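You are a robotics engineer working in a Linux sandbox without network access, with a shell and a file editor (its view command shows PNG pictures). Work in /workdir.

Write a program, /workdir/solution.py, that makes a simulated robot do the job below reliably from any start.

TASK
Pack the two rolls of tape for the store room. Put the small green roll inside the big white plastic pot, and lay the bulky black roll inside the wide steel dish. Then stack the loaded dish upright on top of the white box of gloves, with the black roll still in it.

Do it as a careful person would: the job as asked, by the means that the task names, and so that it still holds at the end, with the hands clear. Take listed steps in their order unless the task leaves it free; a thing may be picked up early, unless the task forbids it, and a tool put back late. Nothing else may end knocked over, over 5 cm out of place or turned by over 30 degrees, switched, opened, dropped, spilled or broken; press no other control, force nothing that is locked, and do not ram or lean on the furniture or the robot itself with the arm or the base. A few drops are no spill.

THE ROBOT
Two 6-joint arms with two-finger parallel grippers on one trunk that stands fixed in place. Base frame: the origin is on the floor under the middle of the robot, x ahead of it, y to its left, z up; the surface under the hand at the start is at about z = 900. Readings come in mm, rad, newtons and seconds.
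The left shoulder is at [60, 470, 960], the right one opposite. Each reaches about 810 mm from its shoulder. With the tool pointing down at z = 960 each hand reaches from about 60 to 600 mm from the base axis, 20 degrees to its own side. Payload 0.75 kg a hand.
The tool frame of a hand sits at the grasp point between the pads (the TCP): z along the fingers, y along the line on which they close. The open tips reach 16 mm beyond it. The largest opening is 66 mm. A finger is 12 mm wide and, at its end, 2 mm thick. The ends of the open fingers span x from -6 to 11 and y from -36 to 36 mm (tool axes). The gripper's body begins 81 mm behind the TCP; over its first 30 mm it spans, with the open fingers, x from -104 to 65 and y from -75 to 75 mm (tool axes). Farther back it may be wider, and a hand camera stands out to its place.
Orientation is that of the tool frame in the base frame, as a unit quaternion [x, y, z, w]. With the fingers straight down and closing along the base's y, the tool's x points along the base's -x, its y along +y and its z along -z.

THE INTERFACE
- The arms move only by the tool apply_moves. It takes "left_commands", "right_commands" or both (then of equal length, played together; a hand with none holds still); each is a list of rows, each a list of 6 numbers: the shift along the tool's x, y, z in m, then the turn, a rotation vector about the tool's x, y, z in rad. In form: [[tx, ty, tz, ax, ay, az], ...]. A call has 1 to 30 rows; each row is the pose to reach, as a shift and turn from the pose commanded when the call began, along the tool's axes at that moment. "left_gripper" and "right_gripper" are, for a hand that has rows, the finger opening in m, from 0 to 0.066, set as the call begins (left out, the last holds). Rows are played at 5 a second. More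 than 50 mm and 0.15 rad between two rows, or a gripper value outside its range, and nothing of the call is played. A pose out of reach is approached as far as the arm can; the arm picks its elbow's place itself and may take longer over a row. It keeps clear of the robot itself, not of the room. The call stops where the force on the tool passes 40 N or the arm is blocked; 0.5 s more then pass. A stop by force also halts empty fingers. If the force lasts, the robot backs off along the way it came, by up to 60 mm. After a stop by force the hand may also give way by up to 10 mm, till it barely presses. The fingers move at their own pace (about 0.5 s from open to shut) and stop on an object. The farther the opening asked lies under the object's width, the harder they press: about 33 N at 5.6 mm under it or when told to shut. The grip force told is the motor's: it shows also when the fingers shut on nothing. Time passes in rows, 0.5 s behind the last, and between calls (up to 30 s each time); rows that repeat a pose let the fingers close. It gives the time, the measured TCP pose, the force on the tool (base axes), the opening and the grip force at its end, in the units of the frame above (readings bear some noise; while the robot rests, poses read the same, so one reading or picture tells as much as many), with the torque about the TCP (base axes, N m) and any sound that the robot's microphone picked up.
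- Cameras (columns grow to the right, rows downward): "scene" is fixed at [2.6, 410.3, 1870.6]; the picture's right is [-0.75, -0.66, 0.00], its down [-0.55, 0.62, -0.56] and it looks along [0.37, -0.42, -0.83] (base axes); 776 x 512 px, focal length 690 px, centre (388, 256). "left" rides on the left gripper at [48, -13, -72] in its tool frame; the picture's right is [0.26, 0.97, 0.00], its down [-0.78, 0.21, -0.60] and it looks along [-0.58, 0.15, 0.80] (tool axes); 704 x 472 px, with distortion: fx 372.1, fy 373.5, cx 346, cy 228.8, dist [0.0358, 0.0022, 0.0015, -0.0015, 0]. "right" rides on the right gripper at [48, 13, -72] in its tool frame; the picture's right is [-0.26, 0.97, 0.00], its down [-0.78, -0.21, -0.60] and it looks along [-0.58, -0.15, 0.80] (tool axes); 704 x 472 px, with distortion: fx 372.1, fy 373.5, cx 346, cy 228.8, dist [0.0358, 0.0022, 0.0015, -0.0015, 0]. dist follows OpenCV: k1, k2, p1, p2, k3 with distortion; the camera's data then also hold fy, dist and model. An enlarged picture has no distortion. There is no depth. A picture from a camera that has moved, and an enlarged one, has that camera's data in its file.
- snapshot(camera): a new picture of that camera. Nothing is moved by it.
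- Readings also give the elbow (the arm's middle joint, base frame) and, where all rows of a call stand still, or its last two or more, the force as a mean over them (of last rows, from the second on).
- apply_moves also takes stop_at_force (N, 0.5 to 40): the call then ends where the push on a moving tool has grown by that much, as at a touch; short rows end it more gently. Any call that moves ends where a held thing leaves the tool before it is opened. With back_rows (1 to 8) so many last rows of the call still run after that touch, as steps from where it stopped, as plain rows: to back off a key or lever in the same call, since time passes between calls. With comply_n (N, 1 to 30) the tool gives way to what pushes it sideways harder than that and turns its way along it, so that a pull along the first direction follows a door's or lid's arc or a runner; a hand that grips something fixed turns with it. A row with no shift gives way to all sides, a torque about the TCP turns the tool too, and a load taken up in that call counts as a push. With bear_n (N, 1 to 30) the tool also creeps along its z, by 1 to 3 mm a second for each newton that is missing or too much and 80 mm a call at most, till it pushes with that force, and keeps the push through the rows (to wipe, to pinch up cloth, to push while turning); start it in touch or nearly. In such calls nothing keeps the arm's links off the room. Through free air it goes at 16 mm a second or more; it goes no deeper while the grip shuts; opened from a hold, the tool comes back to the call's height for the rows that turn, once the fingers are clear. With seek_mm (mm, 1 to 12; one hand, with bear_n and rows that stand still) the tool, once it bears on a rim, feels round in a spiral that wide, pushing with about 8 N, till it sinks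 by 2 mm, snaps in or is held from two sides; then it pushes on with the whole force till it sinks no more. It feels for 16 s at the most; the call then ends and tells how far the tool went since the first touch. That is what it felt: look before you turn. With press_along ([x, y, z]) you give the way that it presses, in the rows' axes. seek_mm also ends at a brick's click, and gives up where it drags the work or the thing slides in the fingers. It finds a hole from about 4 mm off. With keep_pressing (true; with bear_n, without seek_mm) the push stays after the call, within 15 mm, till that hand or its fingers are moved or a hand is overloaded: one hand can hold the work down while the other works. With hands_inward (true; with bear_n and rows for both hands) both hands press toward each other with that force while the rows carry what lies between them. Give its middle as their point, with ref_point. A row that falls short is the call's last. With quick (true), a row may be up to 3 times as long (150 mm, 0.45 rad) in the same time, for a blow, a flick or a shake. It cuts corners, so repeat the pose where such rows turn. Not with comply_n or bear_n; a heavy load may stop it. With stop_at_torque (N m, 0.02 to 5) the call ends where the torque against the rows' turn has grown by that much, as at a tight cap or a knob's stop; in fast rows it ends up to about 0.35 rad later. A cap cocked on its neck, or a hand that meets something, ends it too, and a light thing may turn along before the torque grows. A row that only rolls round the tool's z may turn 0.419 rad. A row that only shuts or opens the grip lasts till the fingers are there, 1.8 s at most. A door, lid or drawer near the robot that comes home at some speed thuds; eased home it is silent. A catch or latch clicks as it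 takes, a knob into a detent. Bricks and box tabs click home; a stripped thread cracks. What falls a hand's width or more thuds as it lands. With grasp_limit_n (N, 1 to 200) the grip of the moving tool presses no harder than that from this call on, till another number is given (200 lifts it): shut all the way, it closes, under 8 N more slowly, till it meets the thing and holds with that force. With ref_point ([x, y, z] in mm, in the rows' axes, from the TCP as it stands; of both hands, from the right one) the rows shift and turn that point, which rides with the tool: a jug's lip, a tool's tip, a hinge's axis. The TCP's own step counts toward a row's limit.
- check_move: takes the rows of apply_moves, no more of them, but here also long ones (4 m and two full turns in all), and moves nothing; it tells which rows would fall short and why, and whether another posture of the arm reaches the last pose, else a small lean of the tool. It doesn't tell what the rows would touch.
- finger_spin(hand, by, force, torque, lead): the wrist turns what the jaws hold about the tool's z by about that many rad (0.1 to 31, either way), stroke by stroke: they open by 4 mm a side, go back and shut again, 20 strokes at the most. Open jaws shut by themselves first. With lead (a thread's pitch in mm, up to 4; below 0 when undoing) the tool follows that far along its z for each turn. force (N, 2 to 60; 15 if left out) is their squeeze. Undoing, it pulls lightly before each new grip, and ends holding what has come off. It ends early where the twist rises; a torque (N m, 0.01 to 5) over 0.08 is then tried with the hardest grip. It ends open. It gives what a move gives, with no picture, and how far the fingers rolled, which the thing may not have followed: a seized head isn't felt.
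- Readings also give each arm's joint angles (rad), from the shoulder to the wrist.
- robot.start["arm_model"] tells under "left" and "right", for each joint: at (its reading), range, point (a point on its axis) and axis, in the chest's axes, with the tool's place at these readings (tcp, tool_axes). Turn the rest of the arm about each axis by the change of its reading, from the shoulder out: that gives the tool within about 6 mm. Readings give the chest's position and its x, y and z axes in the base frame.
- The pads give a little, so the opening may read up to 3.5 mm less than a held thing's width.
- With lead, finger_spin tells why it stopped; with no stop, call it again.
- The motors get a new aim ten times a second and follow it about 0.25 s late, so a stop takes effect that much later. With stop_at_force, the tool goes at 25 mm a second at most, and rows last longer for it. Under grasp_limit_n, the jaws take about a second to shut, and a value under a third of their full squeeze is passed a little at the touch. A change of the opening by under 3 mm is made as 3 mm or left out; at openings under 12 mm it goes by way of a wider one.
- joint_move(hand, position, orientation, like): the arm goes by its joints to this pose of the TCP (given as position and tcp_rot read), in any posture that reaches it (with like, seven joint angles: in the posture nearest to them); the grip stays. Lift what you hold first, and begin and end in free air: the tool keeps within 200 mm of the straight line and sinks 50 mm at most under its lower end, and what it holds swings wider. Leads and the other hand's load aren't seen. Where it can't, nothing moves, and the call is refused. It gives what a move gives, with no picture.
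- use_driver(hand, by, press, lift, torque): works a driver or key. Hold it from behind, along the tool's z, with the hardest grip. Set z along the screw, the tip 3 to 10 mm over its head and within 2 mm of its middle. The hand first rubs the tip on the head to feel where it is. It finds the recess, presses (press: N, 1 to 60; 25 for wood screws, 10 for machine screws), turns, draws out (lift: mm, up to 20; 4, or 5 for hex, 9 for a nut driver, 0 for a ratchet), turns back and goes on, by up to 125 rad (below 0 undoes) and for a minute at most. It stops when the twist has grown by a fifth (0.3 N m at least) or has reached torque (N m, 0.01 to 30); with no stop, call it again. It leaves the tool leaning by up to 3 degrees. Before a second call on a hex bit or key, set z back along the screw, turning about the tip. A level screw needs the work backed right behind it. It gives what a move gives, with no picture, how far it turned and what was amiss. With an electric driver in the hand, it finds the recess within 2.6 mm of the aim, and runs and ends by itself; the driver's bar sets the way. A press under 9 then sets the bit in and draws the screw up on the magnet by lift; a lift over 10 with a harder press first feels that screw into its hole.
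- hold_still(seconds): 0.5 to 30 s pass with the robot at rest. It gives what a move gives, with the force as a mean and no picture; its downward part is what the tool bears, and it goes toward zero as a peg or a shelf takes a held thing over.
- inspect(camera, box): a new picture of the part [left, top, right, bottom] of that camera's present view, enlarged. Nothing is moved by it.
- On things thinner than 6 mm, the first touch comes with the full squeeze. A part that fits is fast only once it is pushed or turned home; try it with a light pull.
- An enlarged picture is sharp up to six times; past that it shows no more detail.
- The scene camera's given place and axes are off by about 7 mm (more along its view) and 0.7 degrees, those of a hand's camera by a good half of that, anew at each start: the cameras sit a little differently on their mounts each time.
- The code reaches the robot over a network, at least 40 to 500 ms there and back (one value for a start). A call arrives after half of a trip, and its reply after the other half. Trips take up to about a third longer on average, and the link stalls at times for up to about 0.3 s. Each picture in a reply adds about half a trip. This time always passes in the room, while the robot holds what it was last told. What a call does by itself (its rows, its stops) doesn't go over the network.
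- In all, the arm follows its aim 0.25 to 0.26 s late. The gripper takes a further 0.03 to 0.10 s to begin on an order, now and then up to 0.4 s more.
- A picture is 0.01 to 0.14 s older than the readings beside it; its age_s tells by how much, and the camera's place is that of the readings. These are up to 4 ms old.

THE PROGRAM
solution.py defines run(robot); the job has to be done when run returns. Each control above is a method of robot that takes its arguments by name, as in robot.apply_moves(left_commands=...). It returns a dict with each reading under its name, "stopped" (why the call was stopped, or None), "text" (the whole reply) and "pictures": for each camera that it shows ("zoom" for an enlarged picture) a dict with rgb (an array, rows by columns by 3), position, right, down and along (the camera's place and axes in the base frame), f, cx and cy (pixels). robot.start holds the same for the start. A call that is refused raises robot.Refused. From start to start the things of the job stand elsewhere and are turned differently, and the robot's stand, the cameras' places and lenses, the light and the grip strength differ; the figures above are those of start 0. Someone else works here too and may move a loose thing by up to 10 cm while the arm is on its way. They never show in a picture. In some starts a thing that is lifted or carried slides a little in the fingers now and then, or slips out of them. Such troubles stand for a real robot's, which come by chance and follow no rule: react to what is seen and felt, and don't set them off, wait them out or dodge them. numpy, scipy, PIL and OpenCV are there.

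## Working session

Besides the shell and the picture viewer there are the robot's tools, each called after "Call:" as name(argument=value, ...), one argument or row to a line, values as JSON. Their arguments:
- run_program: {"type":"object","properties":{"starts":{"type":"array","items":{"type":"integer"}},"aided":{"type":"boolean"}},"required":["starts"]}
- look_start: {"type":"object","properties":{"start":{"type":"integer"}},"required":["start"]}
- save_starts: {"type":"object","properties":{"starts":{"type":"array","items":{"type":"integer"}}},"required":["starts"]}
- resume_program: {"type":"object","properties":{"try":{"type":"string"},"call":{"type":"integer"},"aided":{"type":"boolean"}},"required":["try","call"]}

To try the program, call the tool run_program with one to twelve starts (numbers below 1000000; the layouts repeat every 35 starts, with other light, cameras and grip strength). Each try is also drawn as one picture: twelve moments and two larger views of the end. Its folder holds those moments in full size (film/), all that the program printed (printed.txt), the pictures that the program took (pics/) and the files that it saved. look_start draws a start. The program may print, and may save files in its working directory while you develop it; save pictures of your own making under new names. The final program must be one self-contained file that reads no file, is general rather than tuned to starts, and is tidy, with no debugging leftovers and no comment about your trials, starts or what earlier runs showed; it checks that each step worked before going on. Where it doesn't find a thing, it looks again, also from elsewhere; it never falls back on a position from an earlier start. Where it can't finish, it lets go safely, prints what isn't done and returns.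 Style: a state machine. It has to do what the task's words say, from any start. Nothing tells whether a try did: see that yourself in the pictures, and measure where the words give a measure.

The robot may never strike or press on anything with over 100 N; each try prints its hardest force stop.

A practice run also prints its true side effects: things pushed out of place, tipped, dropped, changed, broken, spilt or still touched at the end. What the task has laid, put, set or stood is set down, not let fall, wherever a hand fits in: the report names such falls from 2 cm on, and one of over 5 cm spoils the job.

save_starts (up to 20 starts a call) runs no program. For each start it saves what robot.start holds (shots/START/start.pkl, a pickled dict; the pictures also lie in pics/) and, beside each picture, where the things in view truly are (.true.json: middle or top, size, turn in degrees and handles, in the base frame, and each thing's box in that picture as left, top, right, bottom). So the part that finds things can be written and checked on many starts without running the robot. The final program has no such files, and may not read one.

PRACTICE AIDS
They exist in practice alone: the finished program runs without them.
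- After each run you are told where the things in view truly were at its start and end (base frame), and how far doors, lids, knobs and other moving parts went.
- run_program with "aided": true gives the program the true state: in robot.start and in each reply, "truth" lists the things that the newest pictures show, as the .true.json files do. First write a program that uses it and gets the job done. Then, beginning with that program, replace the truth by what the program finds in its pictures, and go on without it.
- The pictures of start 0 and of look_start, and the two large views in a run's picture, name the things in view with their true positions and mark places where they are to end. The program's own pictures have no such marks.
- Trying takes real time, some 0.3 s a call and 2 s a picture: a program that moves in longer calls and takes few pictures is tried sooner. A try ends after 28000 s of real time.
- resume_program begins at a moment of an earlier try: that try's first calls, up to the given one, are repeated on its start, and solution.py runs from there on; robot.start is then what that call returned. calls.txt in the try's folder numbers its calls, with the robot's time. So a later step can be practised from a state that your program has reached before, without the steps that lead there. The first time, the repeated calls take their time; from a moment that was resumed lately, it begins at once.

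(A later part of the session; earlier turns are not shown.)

```bash
cd /workdir; cat src/c_arm.py; cat src/d_bench.py
```

```text
# -------------------------------------------------------------------------------------- arms

DOWN = Rot.from_quat([0.0, 1.0, 0.0, 0.0])
OPEN = 66.0
CRUISE_Z = BENCH_Z + 190
TIP = np.array([3.4, 0.0, 16.0])
RAIL = np.array([(x, y, -73) for x in (-20, 20) for y in (-75, -38, 0, 38, 75)], float)
CAMERA_BLOCK = np.array([(x, y, -71) for x in (42, 63) for y in (-28, 28)], float)
HOUSING = np.array([(x, y, z) for x in (-104, -62) for y in (-24, 24) for z in (-94, -135)], float)
BODY = np.vstack([RAIL, CAMERA_BLOCK, HOUSING, ring(50, -130)[::3], ring(50, -200)[::3]])


def hand_points(gap):
    """Points on the outside of the hand, in the tool frame."""
    levels = [(3, 3, 16), (8, 13, -8), (15, 23, -30), (22, 28, -50)]
    return np.vstack([BODY, [finger_point(side, gap, s * x, y, z)
                             for x, y, z in levels for side in (-1, 1) for s in (-1, 1)]])


def rod(a, b, radius):
    ball = radius * unit(np.array([p for p in product((-1.0, 0.0, 1.0), repeat=3) if any(p)]))
    return np.vstack([a + ball, b + ball])


@dataclass(frozen=True)
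class Pose:
    position: np.ndarray
    rotation: Rot

    def moved(self, shift):
        return Pose(self.position + shift, self.rotation)

    def raised_to(self, height):
        return self.moved(UP * max(height - self.position[2], 0))

    def to_base(self, points):
        return self.rotation.apply(points) + self.position

    def to_tool(self, points):
        return self.rotation.inv().apply(points - self.position)


class Link:
    """The robot's controls together with its newest readings."""

    def __init__(self, robot):
        self.robot = robot
        self.readings = robot.start

    def call(self, control, **arguments):
        try:
            reply = getattr(self.robot, control)(**arguments)
        except self.robot.Refused as refusal:
            raise Trouble(f"{control} was refused: {refusal}") from refusal
        if "left_position" in reply:
            self.readings = reply
        return reply


class Arm:
    """One arm.  Its poses are the readings, corrected by the skew that its camera has measured."""

    def __init__(self, link, name):
        self.link, self.name = link, name
        self.side = 1 if name == "left" else -1
        start = link.robot.start
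        model = start["arm_model"][name]
        shoulder, elbow, wrist = (np.array(model["point"][k]) for k in (1, 3, 5))
        self.shoulder = shoulder + start["chest position"]
        self.upper, self.fore = np.linalg.norm(elbow - shoulder), np.linalg.norm(wrist - elbow)
        self.hand = np.linalg.norm(model["tcp"] - wrist)
        self.camera = HandCamera(self.side)
        self.skew, self.levelled = Rot.identity(), False
        self.aim = self._read_rotation()

    def _read(self, what):
        return np.array(self.link.readings[f"{self.name}_{what}"], float)

    def _read_rotation(self):
        return Rot.from_quat(self._read("tcp_rot"))

    @property
    def pose(self):
        return Pose(self._read("position"), self.skew * self._read_rotation())

    @property
    def gap(self):
        return float(self._read("finger_gap"))

    def view(self):
        picture = self.link.call("snapshot", camera=self.name)["pictures"][self.name]
        return self.camera.view(picture, self.pose.position, self.pose.rotation, self.gap)

    def find(self, view, shape, near, span):
        """The best fit of a thing in a view of the hand's camera, whose tilt may still be unknown."""
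        here, best = self.pose.position, None
        tilts = [] if self.levelled else [Rot.from_rotvec(4 * s, degrees=True) for s in SPOKES[::12]]
        for tilt in [Rot.identity(), *tilts]:
            fit = locate(view, shape, near.swung(tilt, here), span, 12.0, 5.0, near.turn + np.array(shape.turn_play))
            if fit and (best is None or fit.quality > best.quality):
                best = fit
            if best and best.quality > 0.8:
                break
        return best

    def level_by(self, up):
        """Correct the skew by a direction just seen that is known to be upward; gives the correction."""
        turn = turn_onto(up, UP)
        self.skew, self.levelled = turn * self.skew, True
        return turn

    def posture(self, pose):
        """Shoulder-to-wrist distance, bend of the wrist, roll of the hand, elbow and wrist for a pose."""
        _, across, axis = (self.skew.as_matrix().T @ pose.rotation.as_matrix()).T
        wrist = pose.position - self.hand * axis
        distance = np.linalg.norm(wrist - self.shoulder)
        line = (wrist - self.shoulder) / distance
        run = min((distance ** 2 + self.upper ** 2 - self.fore ** 2) / (2 * distance), self.upper)
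        elbow = self.shoulder + run * line + np.sqrt(self.upper ** 2 - run ** 2) * unit(UP - line[2] * line)
        hinge = unit(np.cross(wrist - elbow, axis))
        roll = np.degrees(np.arctan2(np.cross(hinge, across) @ axis, hinge @ across))
        return distance, angle_between(wrist - elbow, axis), roll, elbow, wrist

    def solids(self, pose):
        """Convex pieces that cover the arm in a pose."""
        *_, elbow, wrist = self.posture(pose)
        return [rod(self.shoulder, elbow, 50), rod(elbow, wrist, 55), rod(wrist, pose.to_base(-110 * UP), 50),
                pose.to_base(np.vstack([HOUSING, RAIL - 25 * UP, RAIL])),
                pose.to_base(np.vstack([CAMERA_BLOCK, CAMERA_BLOCK - 35 * UP])),
                pose.to_base(np.vstack(finger_solids(self.gap)))]

    def slack(self, pose):
        """How far a pose lies inside the arm's limits, in mm or thirds of a degree; below 0 it is outside."""
        distance, bend, roll, _, _ = self.posture(pose)
        return min(self.upper + self.fore - 8 - distance, distance - 170,
                   3 * (123 - bend), 3 * (bend - 15), 3 * (168 - abs(roll)))

    def leaned(self, rotation, towards, degrees):
        """A rotation of the hand, with the fingers tipped away from the shoulder and towards a point."""
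        return Rot.from_rotvec(unit(np.cross(towards - self.shoulder, UP)) * degrees, degrees=True) * rotation

    def within_reach(self, pose):
        """The pose, with the hand leaning as far as it takes to reach it."""
        poses = (Pose(pose.position, self.leaned(pose.rotation, pose.position, lean)) for lean in range(0, 61, 3))
        return next((p for p in poses if self.slack(p) > 6), pose)

    def between(self, a, b, count):
        """Poses from a to b on a straight line, with the hand rolling the way that its joint allows."""
        leans = [turn_onto(-UP, p.rotation.apply(UP)) for p in (a, b)]
        turns = []
        for pose, lean in zip((a, b), leans):
            turn = bearing((lean.inv() * pose.rotation).apply([-1.0, 0, 0]))
            natural = bearing(pose.position - self.shoulder) - self.posture(pose)[2]
            turns.append(natural + (turn - natural + 180) % 360 - 180)
        return [Pose(a.position + t * (b.position - a.position),
                     Rot.from_rotvec((1 - t) * leans[0].as_rotvec() + t * leans[1].as_rotvec())
                     * yaw(turns[0] + t * (turns[1] - turns[0])) * DOWN)
                for t in np.linspace(0, 1, count + 1)[1:]]

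    def line(self, a, b, step, turn_step, lean):
        """Poses from a to b, no more than a step and a turn apart."""
        count = max(int(np.ceil(np.linalg.norm(b.position - a.position) / step)), 1)
        while True:
            poses = self.between(a, b, count)
            if lean:
                poses = [self.within_reach(p) for p in poses[:-1]] + [b]
            widest = max(np.degrees((p.rotation * q.rotation.inv()).magnitude()) for p, q in zip([a] + poses, poses))
            if widest <= turn_step or count > 80:
                return poses
            count = int(np.ceil(count * min(max(widest / turn_step, 1.1), 20)))

    def play(self, poses, gap=None):
        """Send poses as rows, each as a change from the pose now read, which makes up for the soft joints."""
        here = self.pose
        for first in range(0, len(poses), 30):
            chunk = poses[first:first + 30]
            turns = [self.skew.inv() * p.rotation * here.rotation.inv() * self.skew for p in chunk]
            rows = [[*(self.aim.inv().apply(p.position - here.position) / 1000),
                     *self.aim.inv().apply(turn.as_rotvec())] for p, turn in zip(chunk, turns)]
            arguments = {f"{self.name}_commands": [[float(v) for v in row] for row in rows]}
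            if gap is not None:
                arguments[f"{self.name}_gripper"] = min(gap, OPEN) / 1000
            stopped = self.link.call("apply_moves", **arguments)["stopped"]
            self.aim, here = turns[-1] * self.aim, chunk[-1]
            if stopped or (self.aim * self._read_rotation().inv()).magnitude() > np.radians(5):
                self.aim = self._read_rotation()
            if stopped:
                raise Trouble(f"the {self.name} arm was stopped: {stopped}")

    def move(self, *targets, step=30.0, turn_step=7.0, gap=None, lean=False):
        poses = [self.pose]
        for target in targets:
            poses += self.line(poses[-1], target, step, turn_step, lean)
        self.play(poses[1:] + poses[-1:], gap)

    def travel(self, goal):
        """Take the empty hand to a pose, above all that stands on the bench, and open it."""
        if self.pose.position[2] < CRUISE_Z - 20:
            self.move(self.within_reach(self.pose.raised_to(CRUISE_Z)), step=18.0, lean=True)
        self.move(self.within_reach(goal.raised_to(CRUISE_Z)), step=35.0, gap=OPEN, lean=True)
        if goal.position[2] < CRUISE_Z:
            self.move(goal, step=15.0, lean=True)

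    def settle(self, target):
        for _ in range(4):
            if np.linalg.norm(self.pose.position - target.position) < 1.5:
                break
            self.move(target, step=4.0, turn_step=2.0)

    def feel_way(self, poses, back, limit):
        """Go through poses that lead against the direction back; tells whether a touch has ended that.

        Friction shows as force too, so a touch is a growing push together with a hand that lags.
        """
        first = free = None
        for pose in poses:
            self.move(pose, step=5.0, turn_step=2.0)
            push, lag = self._read("ft_force") @ back, (self.pose.position - pose.position) @ back
            if first is None:
                first = free = push
            elif (push - free > limit and lag > 1.5) or push - max(first, 0) > 20:
                return True
            if lag < 1.0:
                free = push
        return False

    def set_gap(self, gap):
        self.play([self.pose] * 6, gap)


# ------------------------------------------------------------------------------------- bench

WORK_AREA = np.array([(x, y, BENCH_Z + 20) for x in range(260, 661, 50) for y in range(-480, 481, 60)])


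class Bench:
    """Where the things are, kept up to date with the scene camera.

    That camera's mounting is uncertain, so it is shifted till it agrees with the working hand.
    """

    def __init__(self, link, arms):
        self.link, self.arms = link, arms
        self.places = {}
        self.in_scene = {}
        self.shift, self.paired = np.zeros(3), False
        self.clutter = np.zeros((0, 4))
        self.scene = View(link.robot.start["pictures"]["scene"])

    @property
    def level(self):
        return BENCH_Z + self.shift[2]

    @property
    def dish_loaded(self):
        roll, dish = self.places.get(BLACK), self.places.get(DISH)
        return bool(roll and dish and apart(roll.foot, dish.foot) < 25)

    def looks_of(self, shape):
        return BLACK_FACE if shape is BLACK and self.dish_loaded else shape

    def forget(self, *shapes):
        for shape in shapes:
            self.places.pop(shape, None)
            self.in_scene.pop(shape, None)

    def columns(self, without=()):
        """The known things as upright cylinders."""
        columns = [np.zeros((0, 4))]
        for shape, place in self.places.items():
            if shape not in without:
                middles = place.to_base(shape.columns[:, :3] * (1, 1, 0))
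                columns.append(np.column_stack([middles[:, :2], shape.columns[:, 2],
                                                place.foot[2] + shape.columns[:, 3]]))
        return np.vstack(columns)

    def in_front_of(self, shape, place, eye):
        """The other things that may hide part of a thing from an eye."""
        def distance(s, p):
            return np.linalg.norm(p.at(s.height) - eye)

        return [p.to_base(s.hull) for s, p in self.places.items()
                if s is not shape and (s, shape) != (DISH, BLACK) and place.foot[2] < p.foot[2] + s.height - 15
                and (distance(s, p) < distance(shape, place) or (s, shape) == (BLACK, DISH))]

    def pair(self, shape, by_hand):
        """Shift the scene camera, and all that it has seen, so that it sees a thing where the hand does."""
        if shape in self.in_scene:
            error = by_hand.foot - self.in_scene[shape].foot
            if np.linalg.norm(error) < (25 if self.paired else 60):
                self.shift, self.paired = self.shift + error, True
                self.in_scene = {s: p.moved(error) for s, p in self.in_scene.items()}
                self.clutter = self.clutter + (error[0], error[1], 0, error[2])
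                self.places.update(self.in_scene)
        self.places[shape] = by_hand

    def refresh(self, shapes, load=()):
        """Check that things are still in their places and search for those that are not; gives those seen."""
        self.scene = View(self.link.call("snapshot", camera="scene")["pictures"]["scene"])
        self.scene.origin += self.shift
        robot = [solid for arm in self.arms for solid in arm.solids(arm.pose)] + list(load)
        seen = []
        for shape in shapes:
            known = self.in_scene.get(shape) or self.places.get(shape)
            fit = known and self._fit(self.scene, robot, shape, known, 10 if shape in self.in_scene else 30)
            if not (fit and fit.quality > 0.55 and fit.seen > 0.3):
                fit = self._search(robot, shape)
            if fit:
                self._note(shape, fit)
                seen.append(shape)
            elif known and self._share_in_view(robot, shape, known) > 0.7:
                self.forget(shape)
        return seen

    def map_clutter(self):
        view = self.scene.without([solid for arm in self.arms for solid in arm.solids(arm.pose)], 20)
        self.clutter = clutter(view.without([p.to_base(s.hull) for s, p in self.places.items()], 8), self.level)

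    def hidden_by(self, arm, pose):
        """The share of the work area that an arm would hide from the scene camera."""
        return 1 - self.scene.without(arm.solids(pose), 25).sees(self.scene.project(WORK_AREA)).mean()

    def _masked(self, view, robot, shape, place):
        return view.without(robot, 8 if self.paired else 15).without(self.in_front_of(shape, place, view.origin), 2)

    def _share_in_view(self, robot, shape, place):
        view = self._masked(self.scene, robot, shape, place)
        return view.sees(view.project(place.to_base(shape.hull[shape.hull[:, 2] > 0]))).mean()

    def _fit(self, view, robot, shape, near, span):
        fit = locate(self._masked(view, robot, shape, near), self.looks_of(shape), replace(near, up=UP), span, 4.0, 0.7)
        return fit and self._along_sight(replace(fit, up=UP), shape, near.foot[2])

    def _along_sight(self, place, shape, height):
        """The place that looks the same to the scene camera, but stands at another height."""
        sight = place.at(shape.height) - self.scene.origin
        return place.moved(sight * (height - place.foot[2]) / sight[2])

    def _zoom(self, shape, place):
        pixels = self.scene.project(place.to_base(shape.hull))
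        size = np.array(self.scene.usable.shape[::-1])
        half = size * min(max(0.75 * (np.ptp(pixels, axis=0) / size).max(), 0.09), 0.45)
        middle = np.clip((pixels.min(axis=0) + pixels.max(axis=0)) / 2, half, size - half)
        box = [int(v) for v in (*(middle - half), *(middle + half))]
        view = View(self.link.call("inspect", camera="scene", box=box)["pictures"]["zoom"], self.scene.white)
        view.origin += self.shift
        return view

    def _has_room(self, shape, place):
        others = self.columns(without=(shape, BLACK, DISH) if shape in (BLACK, DISH) else (shape,))
        return room(place.at(15)[None], others)[0] > 0.5 * shape.radius

    def _search(self, robot, shape):
        """Look for a thing all over the bench and on the box, and make sure of it in an enlarged picture."""
        view, candidates = self.scene.without(robot, 8), []
        if shape is DISH and BLACK in self.places:
            view = view.without([self.places[BLACK].to_base(BLACK.hull)], 2)
        for height in [self.level] + [self.level + BOX.height] * (shape in (GREEN, BLACK, DISH)):
            for place in survey(view, BLACK_FACE if shape is BLACK else shape, height):
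                place = self._resting(shape, place)
                if place and self._has_room(shape, place):
                    candidates.append(self._fit(self.scene, robot, shape, place, 6))
        best = None
        for place in sorted(filter(None, candidates), key=lambda p: -p.quality)[:3]:
            if place.quality > 0.3 and not (best and best.quality > 0.72):
                fit = self._fit(self._zoom(shape, place), robot, shape, place, 10)
                if fit and fit.seen > 0.3 and fit.quality > (best.quality if best else 0.58):
                    best = fit
        return best

    def _resting(self, shape, place):
        """A candidate at the height of what would bear it there, or None where it would float."""
        if shape is BLACK and DISH in self.places:
            inside = self._along_sight(place, shape, self.places[DISH].foot[2] + DISH.floor)
            if apart(inside.foot, self.places[DISH].foot) < 20:
                return inside
        on_box = BOX in self.places and room(place.at(-10)[None], self.columns(without=set(self.places) - {BOX}))[0] < 0
        return place if on_box or place.foot[2] < self.level + 20 else None

    def _note(self, shape, fit):
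        before = self.in_scene.get(shape) or self.places.get(shape)
        if shape not in self.in_scene or apart(fit.foot, before.foot) > 6:
            self.in_scene[shape] = fit
        if before is None or apart(fit.foot, before.foot) > 6:
            self.places[shape] = fit
```

```bash
cd /workdir; cat src/e_plan.py
```

```text
# ----------------------------------------------------------------------------------- errands

AZIMUTHS = range(0, 360, 15)
PITCHES = (0, -12, 12, -24, 24, -36, 36)


@dataclass(frozen=True)
class Stance:
    """Where on a round wall the hand stands, which finger is outside, and how it leans along the wall."""
    azimuth: float
    side: int
    pitch: float


@dataclass(frozen=True)
class Grip:
    """A pinch on the wall of a round thing, with one finger inside and one outside."""
    radius: float
    height: float
    depth: float
    flare: float
    slope: float
    wall: float
    entry_gap: float
    release_gap: float

    def rotation(self, stance):
        outward, flare = heading(stance.azimuth), np.radians(self.flare)
        along = -np.cos(flare) * UP - np.sin(flare) * outward
        across = stance.side * (np.cos(flare) * outward - np.sin(flare) * UP)
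        upright = Rot.from_matrix(np.column_stack([np.cross(across, along), across, along]))
        return upright * Rot.from_euler("y", stance.pitch, degrees=True)

    def back(self, stance):
        """The direction in which the fingers slide off the wall."""
        return unit(UP + np.tan(np.radians(self.slope)) * heading(stance.azimuth))

    def pose(self, place, stance, off=0.0):
        tilt = turn_onto(UP, place.up)
        rotation = tilt * self.rotation(stance)
        pinch = self.radius * heading(stance.azimuth) + self.height * UP + off * self.back(stance)
        return Pose(place.foot + tilt.apply(pinch) - rotation.apply(TIP - self.depth / 2 * UP), rotation)

    def holds(self, gap):
        return 0.5 * self.wall < gap < self.wall + 5


class Errand:
    """Taking a thing to a target and leaving it there.

    The descent lists the heights over the final pose that the hand feels its way through.
    """
    may_lean, speed, touch_limit = False, 18.0, 6.0

    def stances(self, picked):
        return [replace(picked, azimuth=azimuth) for azimuth in AZIMUTHS]

    def pose(self, arm, target, stance, height):
        return self.grip.pose(Place(target.foot + (self.rest + height) * UP, UP), stance)

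    def way_out(self, arm, target, stance):
        return [arm.pose.moved(self.grip.back(stance) * (self.grip.depth + 30))]

    def arrived(self, touched, left):
        return touched and left < self.early


class GreenIntoPot(Errand):
    """The hand goes in till its body is just over the rim, which is as deep as it fits."""
    words = "putting the green roll inside the pot"
    thing, target, carried, to_check, may_lean = GREEN, POT, (GREEN,), POT, True
    grip = Grip(radius=24.2, height=13.5, depth=11, flare=0, slope=0, wall=13.4, entry_gap=38, release_gap=21)
    hover, descent, early = 125, (112, 102, 92, 82, 60, 40, 24, 14, 8, 4, 0), 12

    def stances(self, picked):
        return [Stance(azimuth, picked.side, pitch) for azimuth in AZIMUTHS for pitch in (0, -7, 7, -14, 14, -22, 22)]

    def pose(self, arm, target, stance, height):
        rotation = self.grip.rotation(stance)
        depth = rotation.apply(np.vstack([RAIL, CAMERA_BLOCK]))[:, 2].min()
        level = target.foot[2] + POT.height + 1.5 - depth + height
        middle = np.array([TIP[0], -9.0 * stance.side, np.interp(height, (0, 100), (-15, 12))])

        def centred(rotation):
            return Pose(np.append((target.foot - rotation.apply(middle))[:2], level), rotation)

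        return centred(arm.within_reach(centred(rotation)).rotation if height else rotation)

    def way_out(self, arm, target, stance):
        return [self.pose(arm, target, stance, height) for height in (20, 50, 85, self.hover)]

    def arrived(self, touched, left):
        return left < self.early

    def expect(self, bench):
        """Note where the thing should be after it was let go."""

    def seems_done(self, bench):
        return False

    def is_done(self, bench, arm):
        pot = bench.places[POT]
        over = pot.at(POT.height + 60) - arm.pose.rotation.apply([28.0, 0, 0]) * (1, 1, 0)
        arm.travel(arm.within_reach(Pose(over, turn_onto(arm.pose.rotation.apply(UP), -UP) * arm.pose.rotation)))
        view = arm.view()
        pixels = view.project(pot.to_base(np.vstack([ring(r, POT.floor + GREEN.height) for r in range(10, 50, 5)])))
        return ((view.sample(view.tones["green"], pixels) > 0.12) & view.sees(pixels)).mean() > 0.08


class BlackIntoDish(Errand):
    words = "laying the black roll inside the dish"
    thing, target, carried, to_check, rest = BLACK, DISH, (BLACK,), DISH, DISH.floor
    grip = Grip(radius=47.7, height=35.5, depth=25, flare=0, slope=0, wall=18.9, entry_gap=44, release_gap=30)
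    hover, descent, early = 56, (40, 31, 25, 19, 14, 10, 7, 4, 1, -2, -5, -8, -11, -14), 10

    def expect(self, bench):
        bench.places[BLACK] = bench.places[DISH].moved(DISH.floor * UP)

    def seems_done(self, bench):
        return bench.dish_loaded

    def is_done(self, bench, arm):
        if not bench.dish_loaded:
            return False
        roll, dish = bench.places[BLACK], bench.places[DISH]
        return angle_between(roll.up, dish.up) < 7 and np.linalg.norm(roll.foot - dish.at(DISH.floor)) < 11


class DishOntoBox(Errand):
    """The hand flares out more than the wall does, which makes up for the sag of the loaded dish."""
    words = "stacking the loaded dish on the box of gloves"
    thing, target, carried, to_check, rest = DISH, BOX, (DISH, BLACK), DISH, BOX.height
    speed, touch_limit = 14.0, 7.0
    grip = Grip(radius=70.3, height=32.5, depth=20, flare=26, slope=19, wall=2.4, entry_gap=14, release_gap=15)
    hover, descent, early = 42, (27, 20, 15, 11, 8, 5, 2, -1, -4, -7, -10, -13, -16, -19), 18

    def expect(self, bench):
        bench.places[DISH] = Place(bench.places[BOX].at(BOX.height), UP)
        bench.places[BLACK] = bench.places[DISH].moved(DISH.floor * UP)

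    def _offset(self, bench):
        box = bench.places[BOX]
        return np.abs(box.rotation.inv().apply(bench.places[DISH].foot - box.at(BOX.height)))

    def seems_done(self, bench):
        return (self._offset(bench) < (BOX.length / 2, BOX.width / 2, 25)).all()

    def is_done(self, bench, arm):
        return bench.dish_loaded and bench.places[DISH].tilt < 6 and (self._offset(bench) < (40, 22, 15)).all()


# ---------------------------------------------------------------------------------- planning

IMPOSSIBLE = 1000.0
SIGHT = unit(np.array([-0.32, 0.0, 0.95]))


class Planner:
    """Chooses poses and routes of one arm by their cost in reach and in room."""

    def __init__(self, bench, arm):
        self.bench, self.arm = bench, arm

    def cost(self, poses, points, known):
        total = 0.0
        for pose in poses:
            slack = self.arm.slack(pose)
            outline = pose.to_base(points)
            clear = room(outline, known).min()
            nearby = self.bench.clutter[apart(self.bench.clutter, pose.position) < 200]
            total += (0.4 * max(25 - slack, 0) + 0.06 * max(30 - clear, 0) ** 2
                      + 0.15 * np.maximum(20 - room(outline, nearby), 0).sum()
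                      + IMPOSSIBLE * (slack < 0 or clear < 0))
        return total

    def placing(self, errand, picked, load=np.zeros((0, 3))):
        """The cost and the stance for leaving a thing that was picked in a stance."""
        target = self.bench.places[errand.target]
        points = np.vstack([hand_points(errand.grip.release_gap), load])
        known = self.bench.columns(without=(errand.target, errand.thing, BLACK))

        def cost(stance):
            low = errand.pose(self.arm, target, stance, 0)
            if self.arm.slack(low) < 0:
                return 3 * IMPOSSIBLE
            turn = abs((stance.azimuth - picked.azimuth + 180) % 360 - 180)
            high = errand.pose(self.arm, target, stance, errand.hover)
            return self.cost([low, high], points, known) + 0.02 * turn + 1.5 * (low.position[2] - lowest)

        stances = errand.stances(picked)
        lowest = errand.pose(self.arm, target, stances[0], 0).position[2]
        return min(((cost(stance), stance) for stance in stances), key=lambda option: option[0])

    def picking(self, errand):
        """The cost and the stance for picking a thing, with that of leaving it at the target included."""
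        grip, place = errand.grip, self.bench.places[errand.thing]
        known = self.bench.columns(without=(BLACK, DISH) if errand.thing is DISH else (errand.thing,))
        narrow, wide = hand_points(grip.entry_gap), hand_points(OPEN)

        def cost(stance):
            low, hover = grip.pose(place, stance), grip.pose(place, stance, grip.depth + 30)
            if self.arm.slack(low) < 0:
                return 3 * IMPOSSIBLE
            higher = self.arm.within_reach(hover.moved(60 * UP))
            return self.cost([low], narrow, known) + self.cost([hover, higher], wide, known) + 0.35 * abs(stance.pitch)

        best = (np.inf, None)
        for pitch, side in product(PITCHES, (1, -1)):
            stances = [Stance(azimuth, side, pitch) for azimuth in AZIMUTHS]
            price, stance = min(((cost(stance), stance) for stance in stances), key=lambda option: option[0])
            if price < best[0]:
                best = min(best, (price + self.placing(errand, stance)[0], stance), key=lambda option: option[0])
        return best

    def viewpoint(self, shape, like):
        """A pose, turned about like a given one, from which the hand's camera has a clear view of a thing."""
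        top = self.bench.places[shape].at(shape.height)
        known = self.bench.columns(without=(BLACK, DISH, BOX) if shape in (BLACK, DISH, BOX) else (shape,))
        upright = turn_onto(like.apply(UP), -UP) * like
        options = []
        for turn, lean in product(range(-135, 181, 45), range(0, 50, 8)):
            rotation = self.arm.leaned(yaw(turn) * upright, top, lean)
            sight = rotation.apply(SIGHT)
            pose = Pose(top - sight * max(175, (CRUISE_Z - top[2]) / max(-sight[2], 0.4)), rotation)
            ray = np.linspace(top, pose.to_base(self.arm.camera.origin), 12)[2:]
            cost = (self.cost([pose], BODY, known) + np.maximum(30 - room(ray, known), 0).max()
                    + 0.05 * abs(turn) + 0.15 * lean + 0.4 * max(angle_between(sight, -UP) - 20, 0))
            options.append((cost, pose))
        return min(options, key=lambda option: option[0])[1]

    def route(self, errand, goal, load):
        """Waypoints that take a load to a goal as low and as straight as there is room for."""
        start, points = self.arm.pose, np.vstack([hand_points(errand.grip.wall), load])
        known = self.bench.columns(without=(errand.thing,))
        middle = self.arm.between(start, goal, 2)[0]
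        aside = np.cross(UP, heading(bearing(goal.position - start.position)))

        def reachable(pose):
            return self.arm.within_reach(pose) if errand.may_lean else pose

        options = []
        for rise, detour, stay_high in product((0, 30, 60, 90, 120), (0, -70, 70, -140, 140), (False, True)):
            height = max(start.position[2], goal.position[2]) + rise
            bias = 0.25 * rise + 0.06 * abs(detour)
            if (stay_high and not rise) or (options and bias > min(option[0] for option in options)):
                continue
            waypoints = [reachable(p.raised_to(height)) for p in (start, middle.moved(detour * aside), goal)]
            waypoints = waypoints[:2 + stay_high] + [goal]
            poses = [p for a, b in zip([start] + waypoints, waypoints)
                     for p in self.arm.line(a, b, 25.0, 20.0, errand.may_lean)]
            options.append((0.3 * self.cost(poses, points, known) + bias, waypoints))
        cost, waypoints = min(options, key=lambda option: option[0])
        if cost > IMPOSSIBLE:
            raise Trouble(f"there is no free way for the {errand.thing.name}")
        return waypoints

    def free_spot(self, errand, origin, picked, load):
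        """A place at or near the origin where a load can be set down, and the stance for that."""
        points, known = np.vstack([hand_points(errand.grip.release_gap), load]), self.bench.columns()
        known = known[known[:, 3] > origin.foot[2] + 12]
        options = []
        for shift in [np.zeros(3)] + [r * s for r in (40, 80) for s in SPOKES[::9] if origin.foot[2] < BENCH_Z + 30]:
            spot = Place(origin.foot + shift, UP)
            for stance in Errand.stances(errand, picked)[::2]:
                poses = [errand.grip.pose(spot.moved(height * UP), stance) for height in (0, 45)]
                ahead_of_edge = 2 * max(min(origin.foot[0], 320) - spot.foot[0], 0)
                options.append((self.cost(poses, points, known) + 0.5 * np.linalg.norm(shift) + ahead_of_edge, spot, stance))
        return min(options, key=lambda option: option[0])[1:]

    def parking(self):
        """A pose beside the work area where the arm hides least from the scene camera."""
        turns = [yaw(self.arm.side * swing) for swing in (0, 40, 80)]
        poses = [Pose(self.arm.shoulder + turn.apply([240.0, 0, 200]), turn * DOWN) for turn in turns]
        return min(poses, key=lambda pose: self.bench.hidden_by(self.arm, pose))
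```

```bash
cd /workdir; cat src/f_job.py; cat dev/trace.py
```

```text
# ----------------------------------------------------------------------------- state machine

class State(Enum):
    SURVEY = auto()
    SEARCH = auto()
    PREVIEW = auto()
    PICK = auto()
    CARRY = auto()
    AIM = auto()
    SET_DOWN = auto()
    CHECK = auto()
    RECOVER = auto()
    PUT_BACK = auto()
    END = auto()


LOOKOUTS = [(x, y) for y in (260, 60, 430) for x in (340, 480)]
TRIES_FOR_AN_ERRAND = 7


class Job:
    """Works through the errands in their order.  Each state's method returns the next state."""

    def __init__(self, robot):
        self.link = Link(robot)
        self.arms = [Arm(self.link, name) for name in ("left", "right")]
        self.bench = Bench(self.link, self.arms)
        self.errands = [GreenIntoPot(), BlackIntoDish(), DishOntoBox()]
        self.done = set()
        self.setbacks = {errand: 0 for errand in self.errands}
        self.errand, self.arm = self.errands[0], self.arms[0]
        self.stance = self.load = self.origin = None

    def run(self):
        state = State.SURVEY
        while state is not State.END:
            try:
                state = getattr(self, state.name.lower())()
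            except Trouble as trouble:
                print(f"While {self.errand.words}: {trouble}.")
                self.setbacks[self.errand] += 1
                state = State.RECOVER if self.setbacks[self.errand] < 2 * TRIES_FOR_AN_ERRAND else State.END
        missing = [errand.words for errand in self.errands if errand not in self.done]
        print("Not done: " + "; ".join(missing) + "." if missing else "All done.")

    @property
    def planner(self):
        return Planner(self.bench, self.arm)

    # The states.

    def survey(self):
        """Clear the scene camera's view, see where everything is, and take up the first errand left."""
        green, black, dish = self.errands
        self.park()
        self.bench.refresh(self.loose_things())
        self.bench.map_clutter()
        if not self.bench.dish_loaded:
            self.done -= {black, dish}
        left = [e for e in self.errands if e not in self.done and self.setbacks[e] < TRIES_FOR_AN_ERRAND]
        if not left or (left[0] is dish and black not in self.done):
            return State.END
        self.errand = left[0]
        if not {self.errand.thing, self.errand.target} <= set(self.bench.places):
            return State.SEARCH
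        self.arm = min(self.arms, key=lambda arm: Planner(self.bench, arm).picking(self.errand)[0])
        return State.PREVIEW

    def search(self):
        """Look with the hands for what the scene camera has not found."""
        errand, places = self.errand, self.bench.places
        arms = sorted(self.arms, key=lambda arm: apart(arm.shoulder, places[errand.target].foot)
                      if errand.target in places else 0)
        for self.arm in arms:
            for x, y in LOOKOUTS:
                self.arm.travel(self.arm.within_reach(Pose(np.array([x, y * self.arm.side, CRUISE_Z + 110]), DOWN)))
                view = self.arm.view()
                for shape in {errand.thing, errand.target} - set(places):
                    self.discover(view, shape)
                if {errand.thing, errand.target} <= set(places):
                    return State.SURVEY
            self.park()
        raise Trouble("a thing is nowhere to be seen")

    def preview(self):
        """Measure the target with the empty hand, and bring the scene camera into line with that hand."""
        errand = self.errand
        _, picked = self.planner.picking(errand)
        _, stance = self.planner.placing(errand, picked)
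        self.arm.travel(self.planner.viewpoint(errand.target, errand.grip.rotation(stance)))
        place = self.sight(errand.target, 50)
        self.bench.refresh([errand.target])
        self.bench.pair(errand.target, place)
        return State.CHECK if errand.seems_done(self.bench) else State.PICK

    def pick(self):
        """Look from afar and from close by, pinch the thing's wall, and lift it a little."""
        arm, errand, grip = self.arm, self.errand, self.errand.grip
        _, self.stance = self.planner.picking(errand)
        arm.travel(self.planner.viewpoint(errand.thing, grip.rotation(self.stance)))
        self.bench.refresh(self.loose_things())
        self.require(errand.thing, errand.target)
        place = self.sight(errand.thing, 50)
        cost, self.stance = self.planner.picking(errand)
        if cost > IMPOSSIBLE:
            raise Trouble(f"the {errand.thing.name} is out of reach")
        arm.travel(grip.pose(place, self.stance, grip.depth + 30))
        place = self.sight(errand.thing, 14)

        entry, pinch = (grip.pose(place, self.stance, off) for off in (grip.depth + 14, 0))
        arm.move(entry, step=6.0, gap=grip.entry_gap)
        arm.settle(entry)
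        self.require_unmoved(errand.thing)
        way_in = [grip.pose(place, self.stance, off) for off in (grip.depth + 3, grip.depth - 6, 0)]
        if arm.feel_way(way_in, grip.back(self.stance), 10.0) and arm.pose.position[2] > pinch.position[2] + 4:
            raise Trouble(f"a finger has met the top of the {errand.thing.name}")
        arm.settle(pinch)
        arm.set_gap(0.0)
        if not grip.holds(arm.gap):
            raise Trouble(f"the fingers have not closed on the wall of the {errand.thing.name}")

        self.origin, self.load = place, pinch.to_tool(place.to_base(errand.thing.hull))
        self.bench.forget(*errand.carried)
        arm.move(pinch.moved(38 * UP), step=6.0, lean=errand.may_lean)
        self.require_hold()
        return State.CARRY

    def carry(self):
        """Bring the load over the target."""
        arm, errand, bench = self.arm, self.errand, self.bench
        bench.refresh(self.loose_things(), [arm.pose.to_base(self.load)])
        self.require(errand.target)
        cost, self.stance = self.planner.placing(errand, self.stance, self.load)
        if cost > IMPOSSIBLE:
            raise Trouble(f"the {errand.target.name} is out of reach")
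        self.convey(errand.pose(arm, bench.places[errand.target], self.stance, errand.hover))
        return State.AIM

    def aim(self):
        """Make sure that the target is under the load, and line the load up with it."""
        arm, errand, places = self.arm, self.errand, self.bench.places
        for look in range(5):
            before = places[errand.target]
            self.confirm_target()
            moved = apart(before.foot, places[errand.target].foot)
            if moved > 20:
                self.setbacks[errand] += 1
                return State.CARRY if self.setbacks[errand] < TRIES_FOR_AN_ERRAND else State.RECOVER
            arm.settle(errand.pose(arm, places[errand.target], self.stance, errand.hover))
            if look and moved < 3:
                break
        return State.SET_DOWN

    def set_down(self):
        """Lower the load till it is borne, let go, and draw the fingers out."""
        arm, errand, target = self.arm, self.errand, self.bench.places[self.errand.target]
        over, final = (errand.pose(arm, target, self.stance, height) for height in (errand.hover, 0))
        descent = [errand.pose(arm, target, self.stance, height) for height in errand.descent]
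        touched = arm.feel_way(descent, UP, errand.touch_limit)
        self.require_hold()
        if not errand.arrived(touched, arm.pose.position[2] - final.position[2]):
            arm.move(over, step=8.0, lean=errand.may_lean)
            raise Trouble(f"the {errand.thing.name} has not come to rest at the height expected")
        self.let_go(errand.way_out(arm, target, self.stance))
        errand.expect(self.bench)
        return State.CHECK

    def check(self):
        """See with the hand's camera that the thing lies where it belongs."""
        errand = self.errand
        self.arm.travel(self.planner.viewpoint(errand.to_check, self.arm.pose.rotation))
        self.sight(errand.to_check, 25)
        if errand.is_done(self.bench, self.arm):
            self.done.add(errand)
            return State.SURVEY
        if errand.seems_done(self.bench) and errand.thing is not GREEN:
            self.setbacks[errand] += 1
            return State.PICK if self.setbacks[errand] < TRIES_FOR_AN_ERRAND else State.SURVEY
        raise Trouble(f"the {errand.thing.name} is not where it belongs")

    def recover(self):
        """After a trouble, set down what the hand still holds, or free the empty hand, and begin anew."""
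        arm, grip = self.arm, self.errand.grip
        self.link.call("hold_still", seconds=1.5)
        if self.load is not None and grip.holds(arm.gap):
            return State.PUT_BACK
        self.load = None
        if arm.pose.position[2] < CRUISE_Z - 20:
            arm.set_gap(max(arm.gap, grip.release_gap))
            arm.move(arm.pose.moved(40 * grip.back(self.stance)), step=8.0, lean=True)
        return State.SURVEY

    def put_back(self):
        """Return the load to a free spot at or near the place where it was picked."""
        arm, errand, grip = self.arm, self.errand, self.errand.grip
        spot, self.stance = self.planner.free_spot(errand, self.origin, self.stance, self.load)
        self.convey(grip.pose(spot.moved(45 * UP), self.stance))
        arm.feel_way([grip.pose(spot.moved(h * UP), self.stance) for h in range(30, -19, -4)], UP, errand.touch_limit)
        self.let_go([arm.pose.moved(grip.back(self.stance) * (grip.depth + 30))])
        return State.SURVEY

    # Their helpers.

    def loose_things(self):
        """What the scene camera can be expected to see."""
        hidden = list(self.errand.carried) if self.load is not None else []
        hidden += [GREEN] if self.errands[0] in self.done else []
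        return [shape for shape in (BLACK, DISH, BOX, POT, GREEN) if shape not in hidden]

    def park(self):
        for arm in self.arms:
            pose = Planner(self.bench, arm).parking()
            if np.linalg.norm(arm.pose.position - pose.position) > 30:
                arm.travel(pose)

    def require(self, *shapes):
        for shape in shapes:
            if shape not in self.bench.places:
                raise Trouble(f"the {shape.name} is no longer where it was")

    def require_hold(self):
        if not self.errand.grip.holds(self.arm.gap):
            raise Trouble(f"the {self.errand.thing.name} has slipped from the fingers")

    def require_unmoved(self, shape):
        place, view = self.bench.places[shape], self.arm.view()
        view = view.without(self.bench.in_front_of(shape, place, view.origin), 2)
        fit = refine(view, BLACK_FACE if shape is BLACK else shape, place, 1.0, 0.5)
        if fit.seen > 0.15 and (fit.quality < 0.3 or apart(fit.foot, place.foot) > 4):
            raise Trouble(f"the {shape.name} has moved under the hand")

    def convey(self, goal):
        waypoints = self.planner.route(self.errand, goal, self.load)
        self.arm.move(*waypoints, step=self.errand.speed, turn_step=5.0, lean=self.errand.may_lean)
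        self.require_hold()

    def let_go(self, way_out):
        self.arm.set_gap(self.errand.grip.release_gap)
        self.load = None
        self.arm.move(*way_out, step=8.0)

    def spot(self, view, shape, near, span):
        view = view.without(self.bench.in_front_of(shape, near, view.origin), 2)
        place = self.arm.find(view, self.bench.looks_of(shape), near, span)
        return place if place and place.quality > 0.5 and place.seen > 0.25 else None

    def sight(self, shape, span):
        """Measure a thing with the empty hand's camera; a loaded dish is found by way of its roll."""
        arm, places = self.arm, self.bench.places
        view = arm.view()
        shapes = [BLACK, DISH] if shape is DISH and self.bench.dish_loaded else [shape]
        near = places[shapes[0]]
        for shape in shapes:
            place = self.spot(view, shape, near, span)
            if place is None:
                raise Trouble(f"the {arm.name} hand does not see the {shape.name} where it was")
            places[shape] = place
            near, span = replace(place, foot=place.at(-DISH.floor)), 12
        if place.tilt < (4.5 if arm.levelled else 9.0):
            turn = arm.level_by(place.up)
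            places.update({shape: places[shape].swung(turn, arm.pose.position) for shape in shapes})
        return places[shape]

    def discover(self, view, shape):
        for candidate in survey(view, shape, self.bench.level):
            place = self.spot(view, shape, candidate, 30)
            if place and place.quality > 0.65 and place.seen > 0.5:
                turn = turn_onto(place.up, UP) if place.tilt < 9 else Rot.identity()
                self.bench.places[shape] = place.swung(turn, self.arm.pose.position)
                return

    def confirm_target(self):
        """With the load over the target, find the target once more, past the load or with the scene camera."""
        arm, bench, shape = self.arm, self.bench, self.errand.target
        load, aim = [arm.pose.to_base(self.load)], bench.places[shape]
        if shape is not BOX:
            fit = locate(arm.view().without(load, 3), shape, aim, 24, 2.0, 0.7)
            if fit and fit.quality > 0.55 and fit.seen > 0.12:
                bench.places[shape] = aim.moved((fit.foot - aim.foot) * (1, 1, 0))
                return
        if not bench.refresh([shape], load) and shape is not BOX:
            raise Trouble(f"the {shape.name} is not seen under the hand")
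        self.require(shape)


def run(robot):
    Job(robot).run()


# ---- development tracing
import time as _time
np.set_printoptions(suppress=True,precision=1,linewidth=200)
_NAMES={'green roll':'insulating tape','pot':'waste water pot','black roll':'duct tape','dish':'steel parts dish','box of gloves':'box of nitrile gloves'}
_S={'n':0,'truth':{}}
def _fmt(p): return 'None' if not p else '%s tilt%.1f q%.2f s%.2f'%(p.foot,p.tilt,p.quality,p.seen)
def _wrap(cls,name,before=None,after=None):
    f=getattr(cls,name)
    def g(self,*a,**k):
        if before: before(self,*a,**k)
        r=f(self,*a,**k)
        if after: after(self,r,*a,**k)
        return r
    setattr(cls,name,g)
def _call(self,r,control,**k):
    _S['n']+=1
    for t in r.get('truth',[]) or []: _S['truth'][t['name']]=t
    if r.get('stopped'): print('   STOP',r['stopped'])
    for l in r['text'].splitlines():
        if 'sound' in l.lower() or 'thud' in l.lower(): print('   SOUND',l[:150])
_wrap(Link,'call',after=_call)
def _tr(shape):
    t=_S['truth'].get(_NAMES[shape.name])
    return '' if not t else ' TRUE %s z%s t%s'%(t['centre'][:2],t['foot_top_z'][0],t['tilt'])
for _st in State:
    if _st is not State.END:
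        _wrap(Job,_st.name.lower(),before=lambda s,_st=_st:print('[%d] t%.0f %s %s %s'%(_S['n'],s.link.readings['t'],_st.name,s.errand.thing.name,s.arm.name),s.stance if _st.name in('CARRY','SET_DOWN') else ''))
_wrap(Arm,'find',after=lambda s,r,v,sh,near,span:print('   [%d] hand'%_S['n'],sh.name,_fmt(r),'near',near.foot,_tr(sh)))
_wrap(Bench,'_note',before=lambda s,sh,f:print('   scene',sh.name,_fmt(f),_tr(sh)) if (sh not in s.in_scene or apart(f.foot,s.in_scene[sh].foot)>6) else None)
_wrap(Bench,'_search',after=lambda s,r,robot,sh:print('   [%d] search'%_S['n'],sh.name,'none') if r is None else None)
_wrap(Bench,'pair',after=lambda s,r,sh,p:print('   shift',s.shift))
_ofit=Bench._fit
def _fit(self,view,robot,shape,near,span):
    r=_ofit(self,view,robot,shape,near,span)
    if view is not self.scene and (not r or r.quality<.72): print('   [%d] zoom'%_S['n'],shape.name,_fmt(r))
    return r
Bench._fit=_fit
_oloc=locate
def locate(view,shape,near,span,*a):
    r=_oloc(view,shape,near,span,*a)
    if span==24: print('   [%d] confirm'%_S['n'],shape.name,_fmt(r),'aim',near.foot)
    return r
_ofeel=Arm.feel_way
def _feel(self,poses,back,limit):
    log=[];mv=self.move
    def m(p,**k):
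        mv(p,**k);log.append('%.0f:%.1f/%.0f'%(p.position[2],(self.pose.position-p.position)@back,self._read('ft_force')@back))
    self.move=m
    try: r=_ofeel(self,poses,back,limit)
    finally: del self.move
    print('   feel',r,' '.join(log),'xy',(self.pose.position-poses[len(log)-1].position)[:2]);return r
Arm.feel_way=_feel
_wrap(Arm,'set_gap',after=lambda s,r,g:print('   gap %.1f grip %.0f'%(s.gap,s._read('grip_force')),s.pose.position))
def _hold(self):
    if 'truth' in self.link.robot.start: self.link.call('snapshot',camera='scene')
    print('   hold gap %.1f'%self.arm.gap,self.arm.pose.position,_tr(self.errand.thing),_tr(self.errand.target))
_wrap(Job,'require_hold',before=_hold)
_oref=refine
def refine(view,shape,start,h,t,*a):
    r=_oref(view,shape,start,h,t,*a)
    if h==1.0 and t==0.5: print('   [%d] last'%_S['n'],shape.name,_fmt(r),'d',r.foot-start.foot)
    return r
_orun=run
def run(robot):
    import io,contextlib
    buf=io.StringIO()
    try:
        with contextlib.redirect_stdout(buf): _orun(robot)
    finally:
        open('trace.txt','w').write(buf.getvalue())
        print('\n'.join(l for l in buf.getvalue().splitlines() if l[:1] not in ' ['))
```

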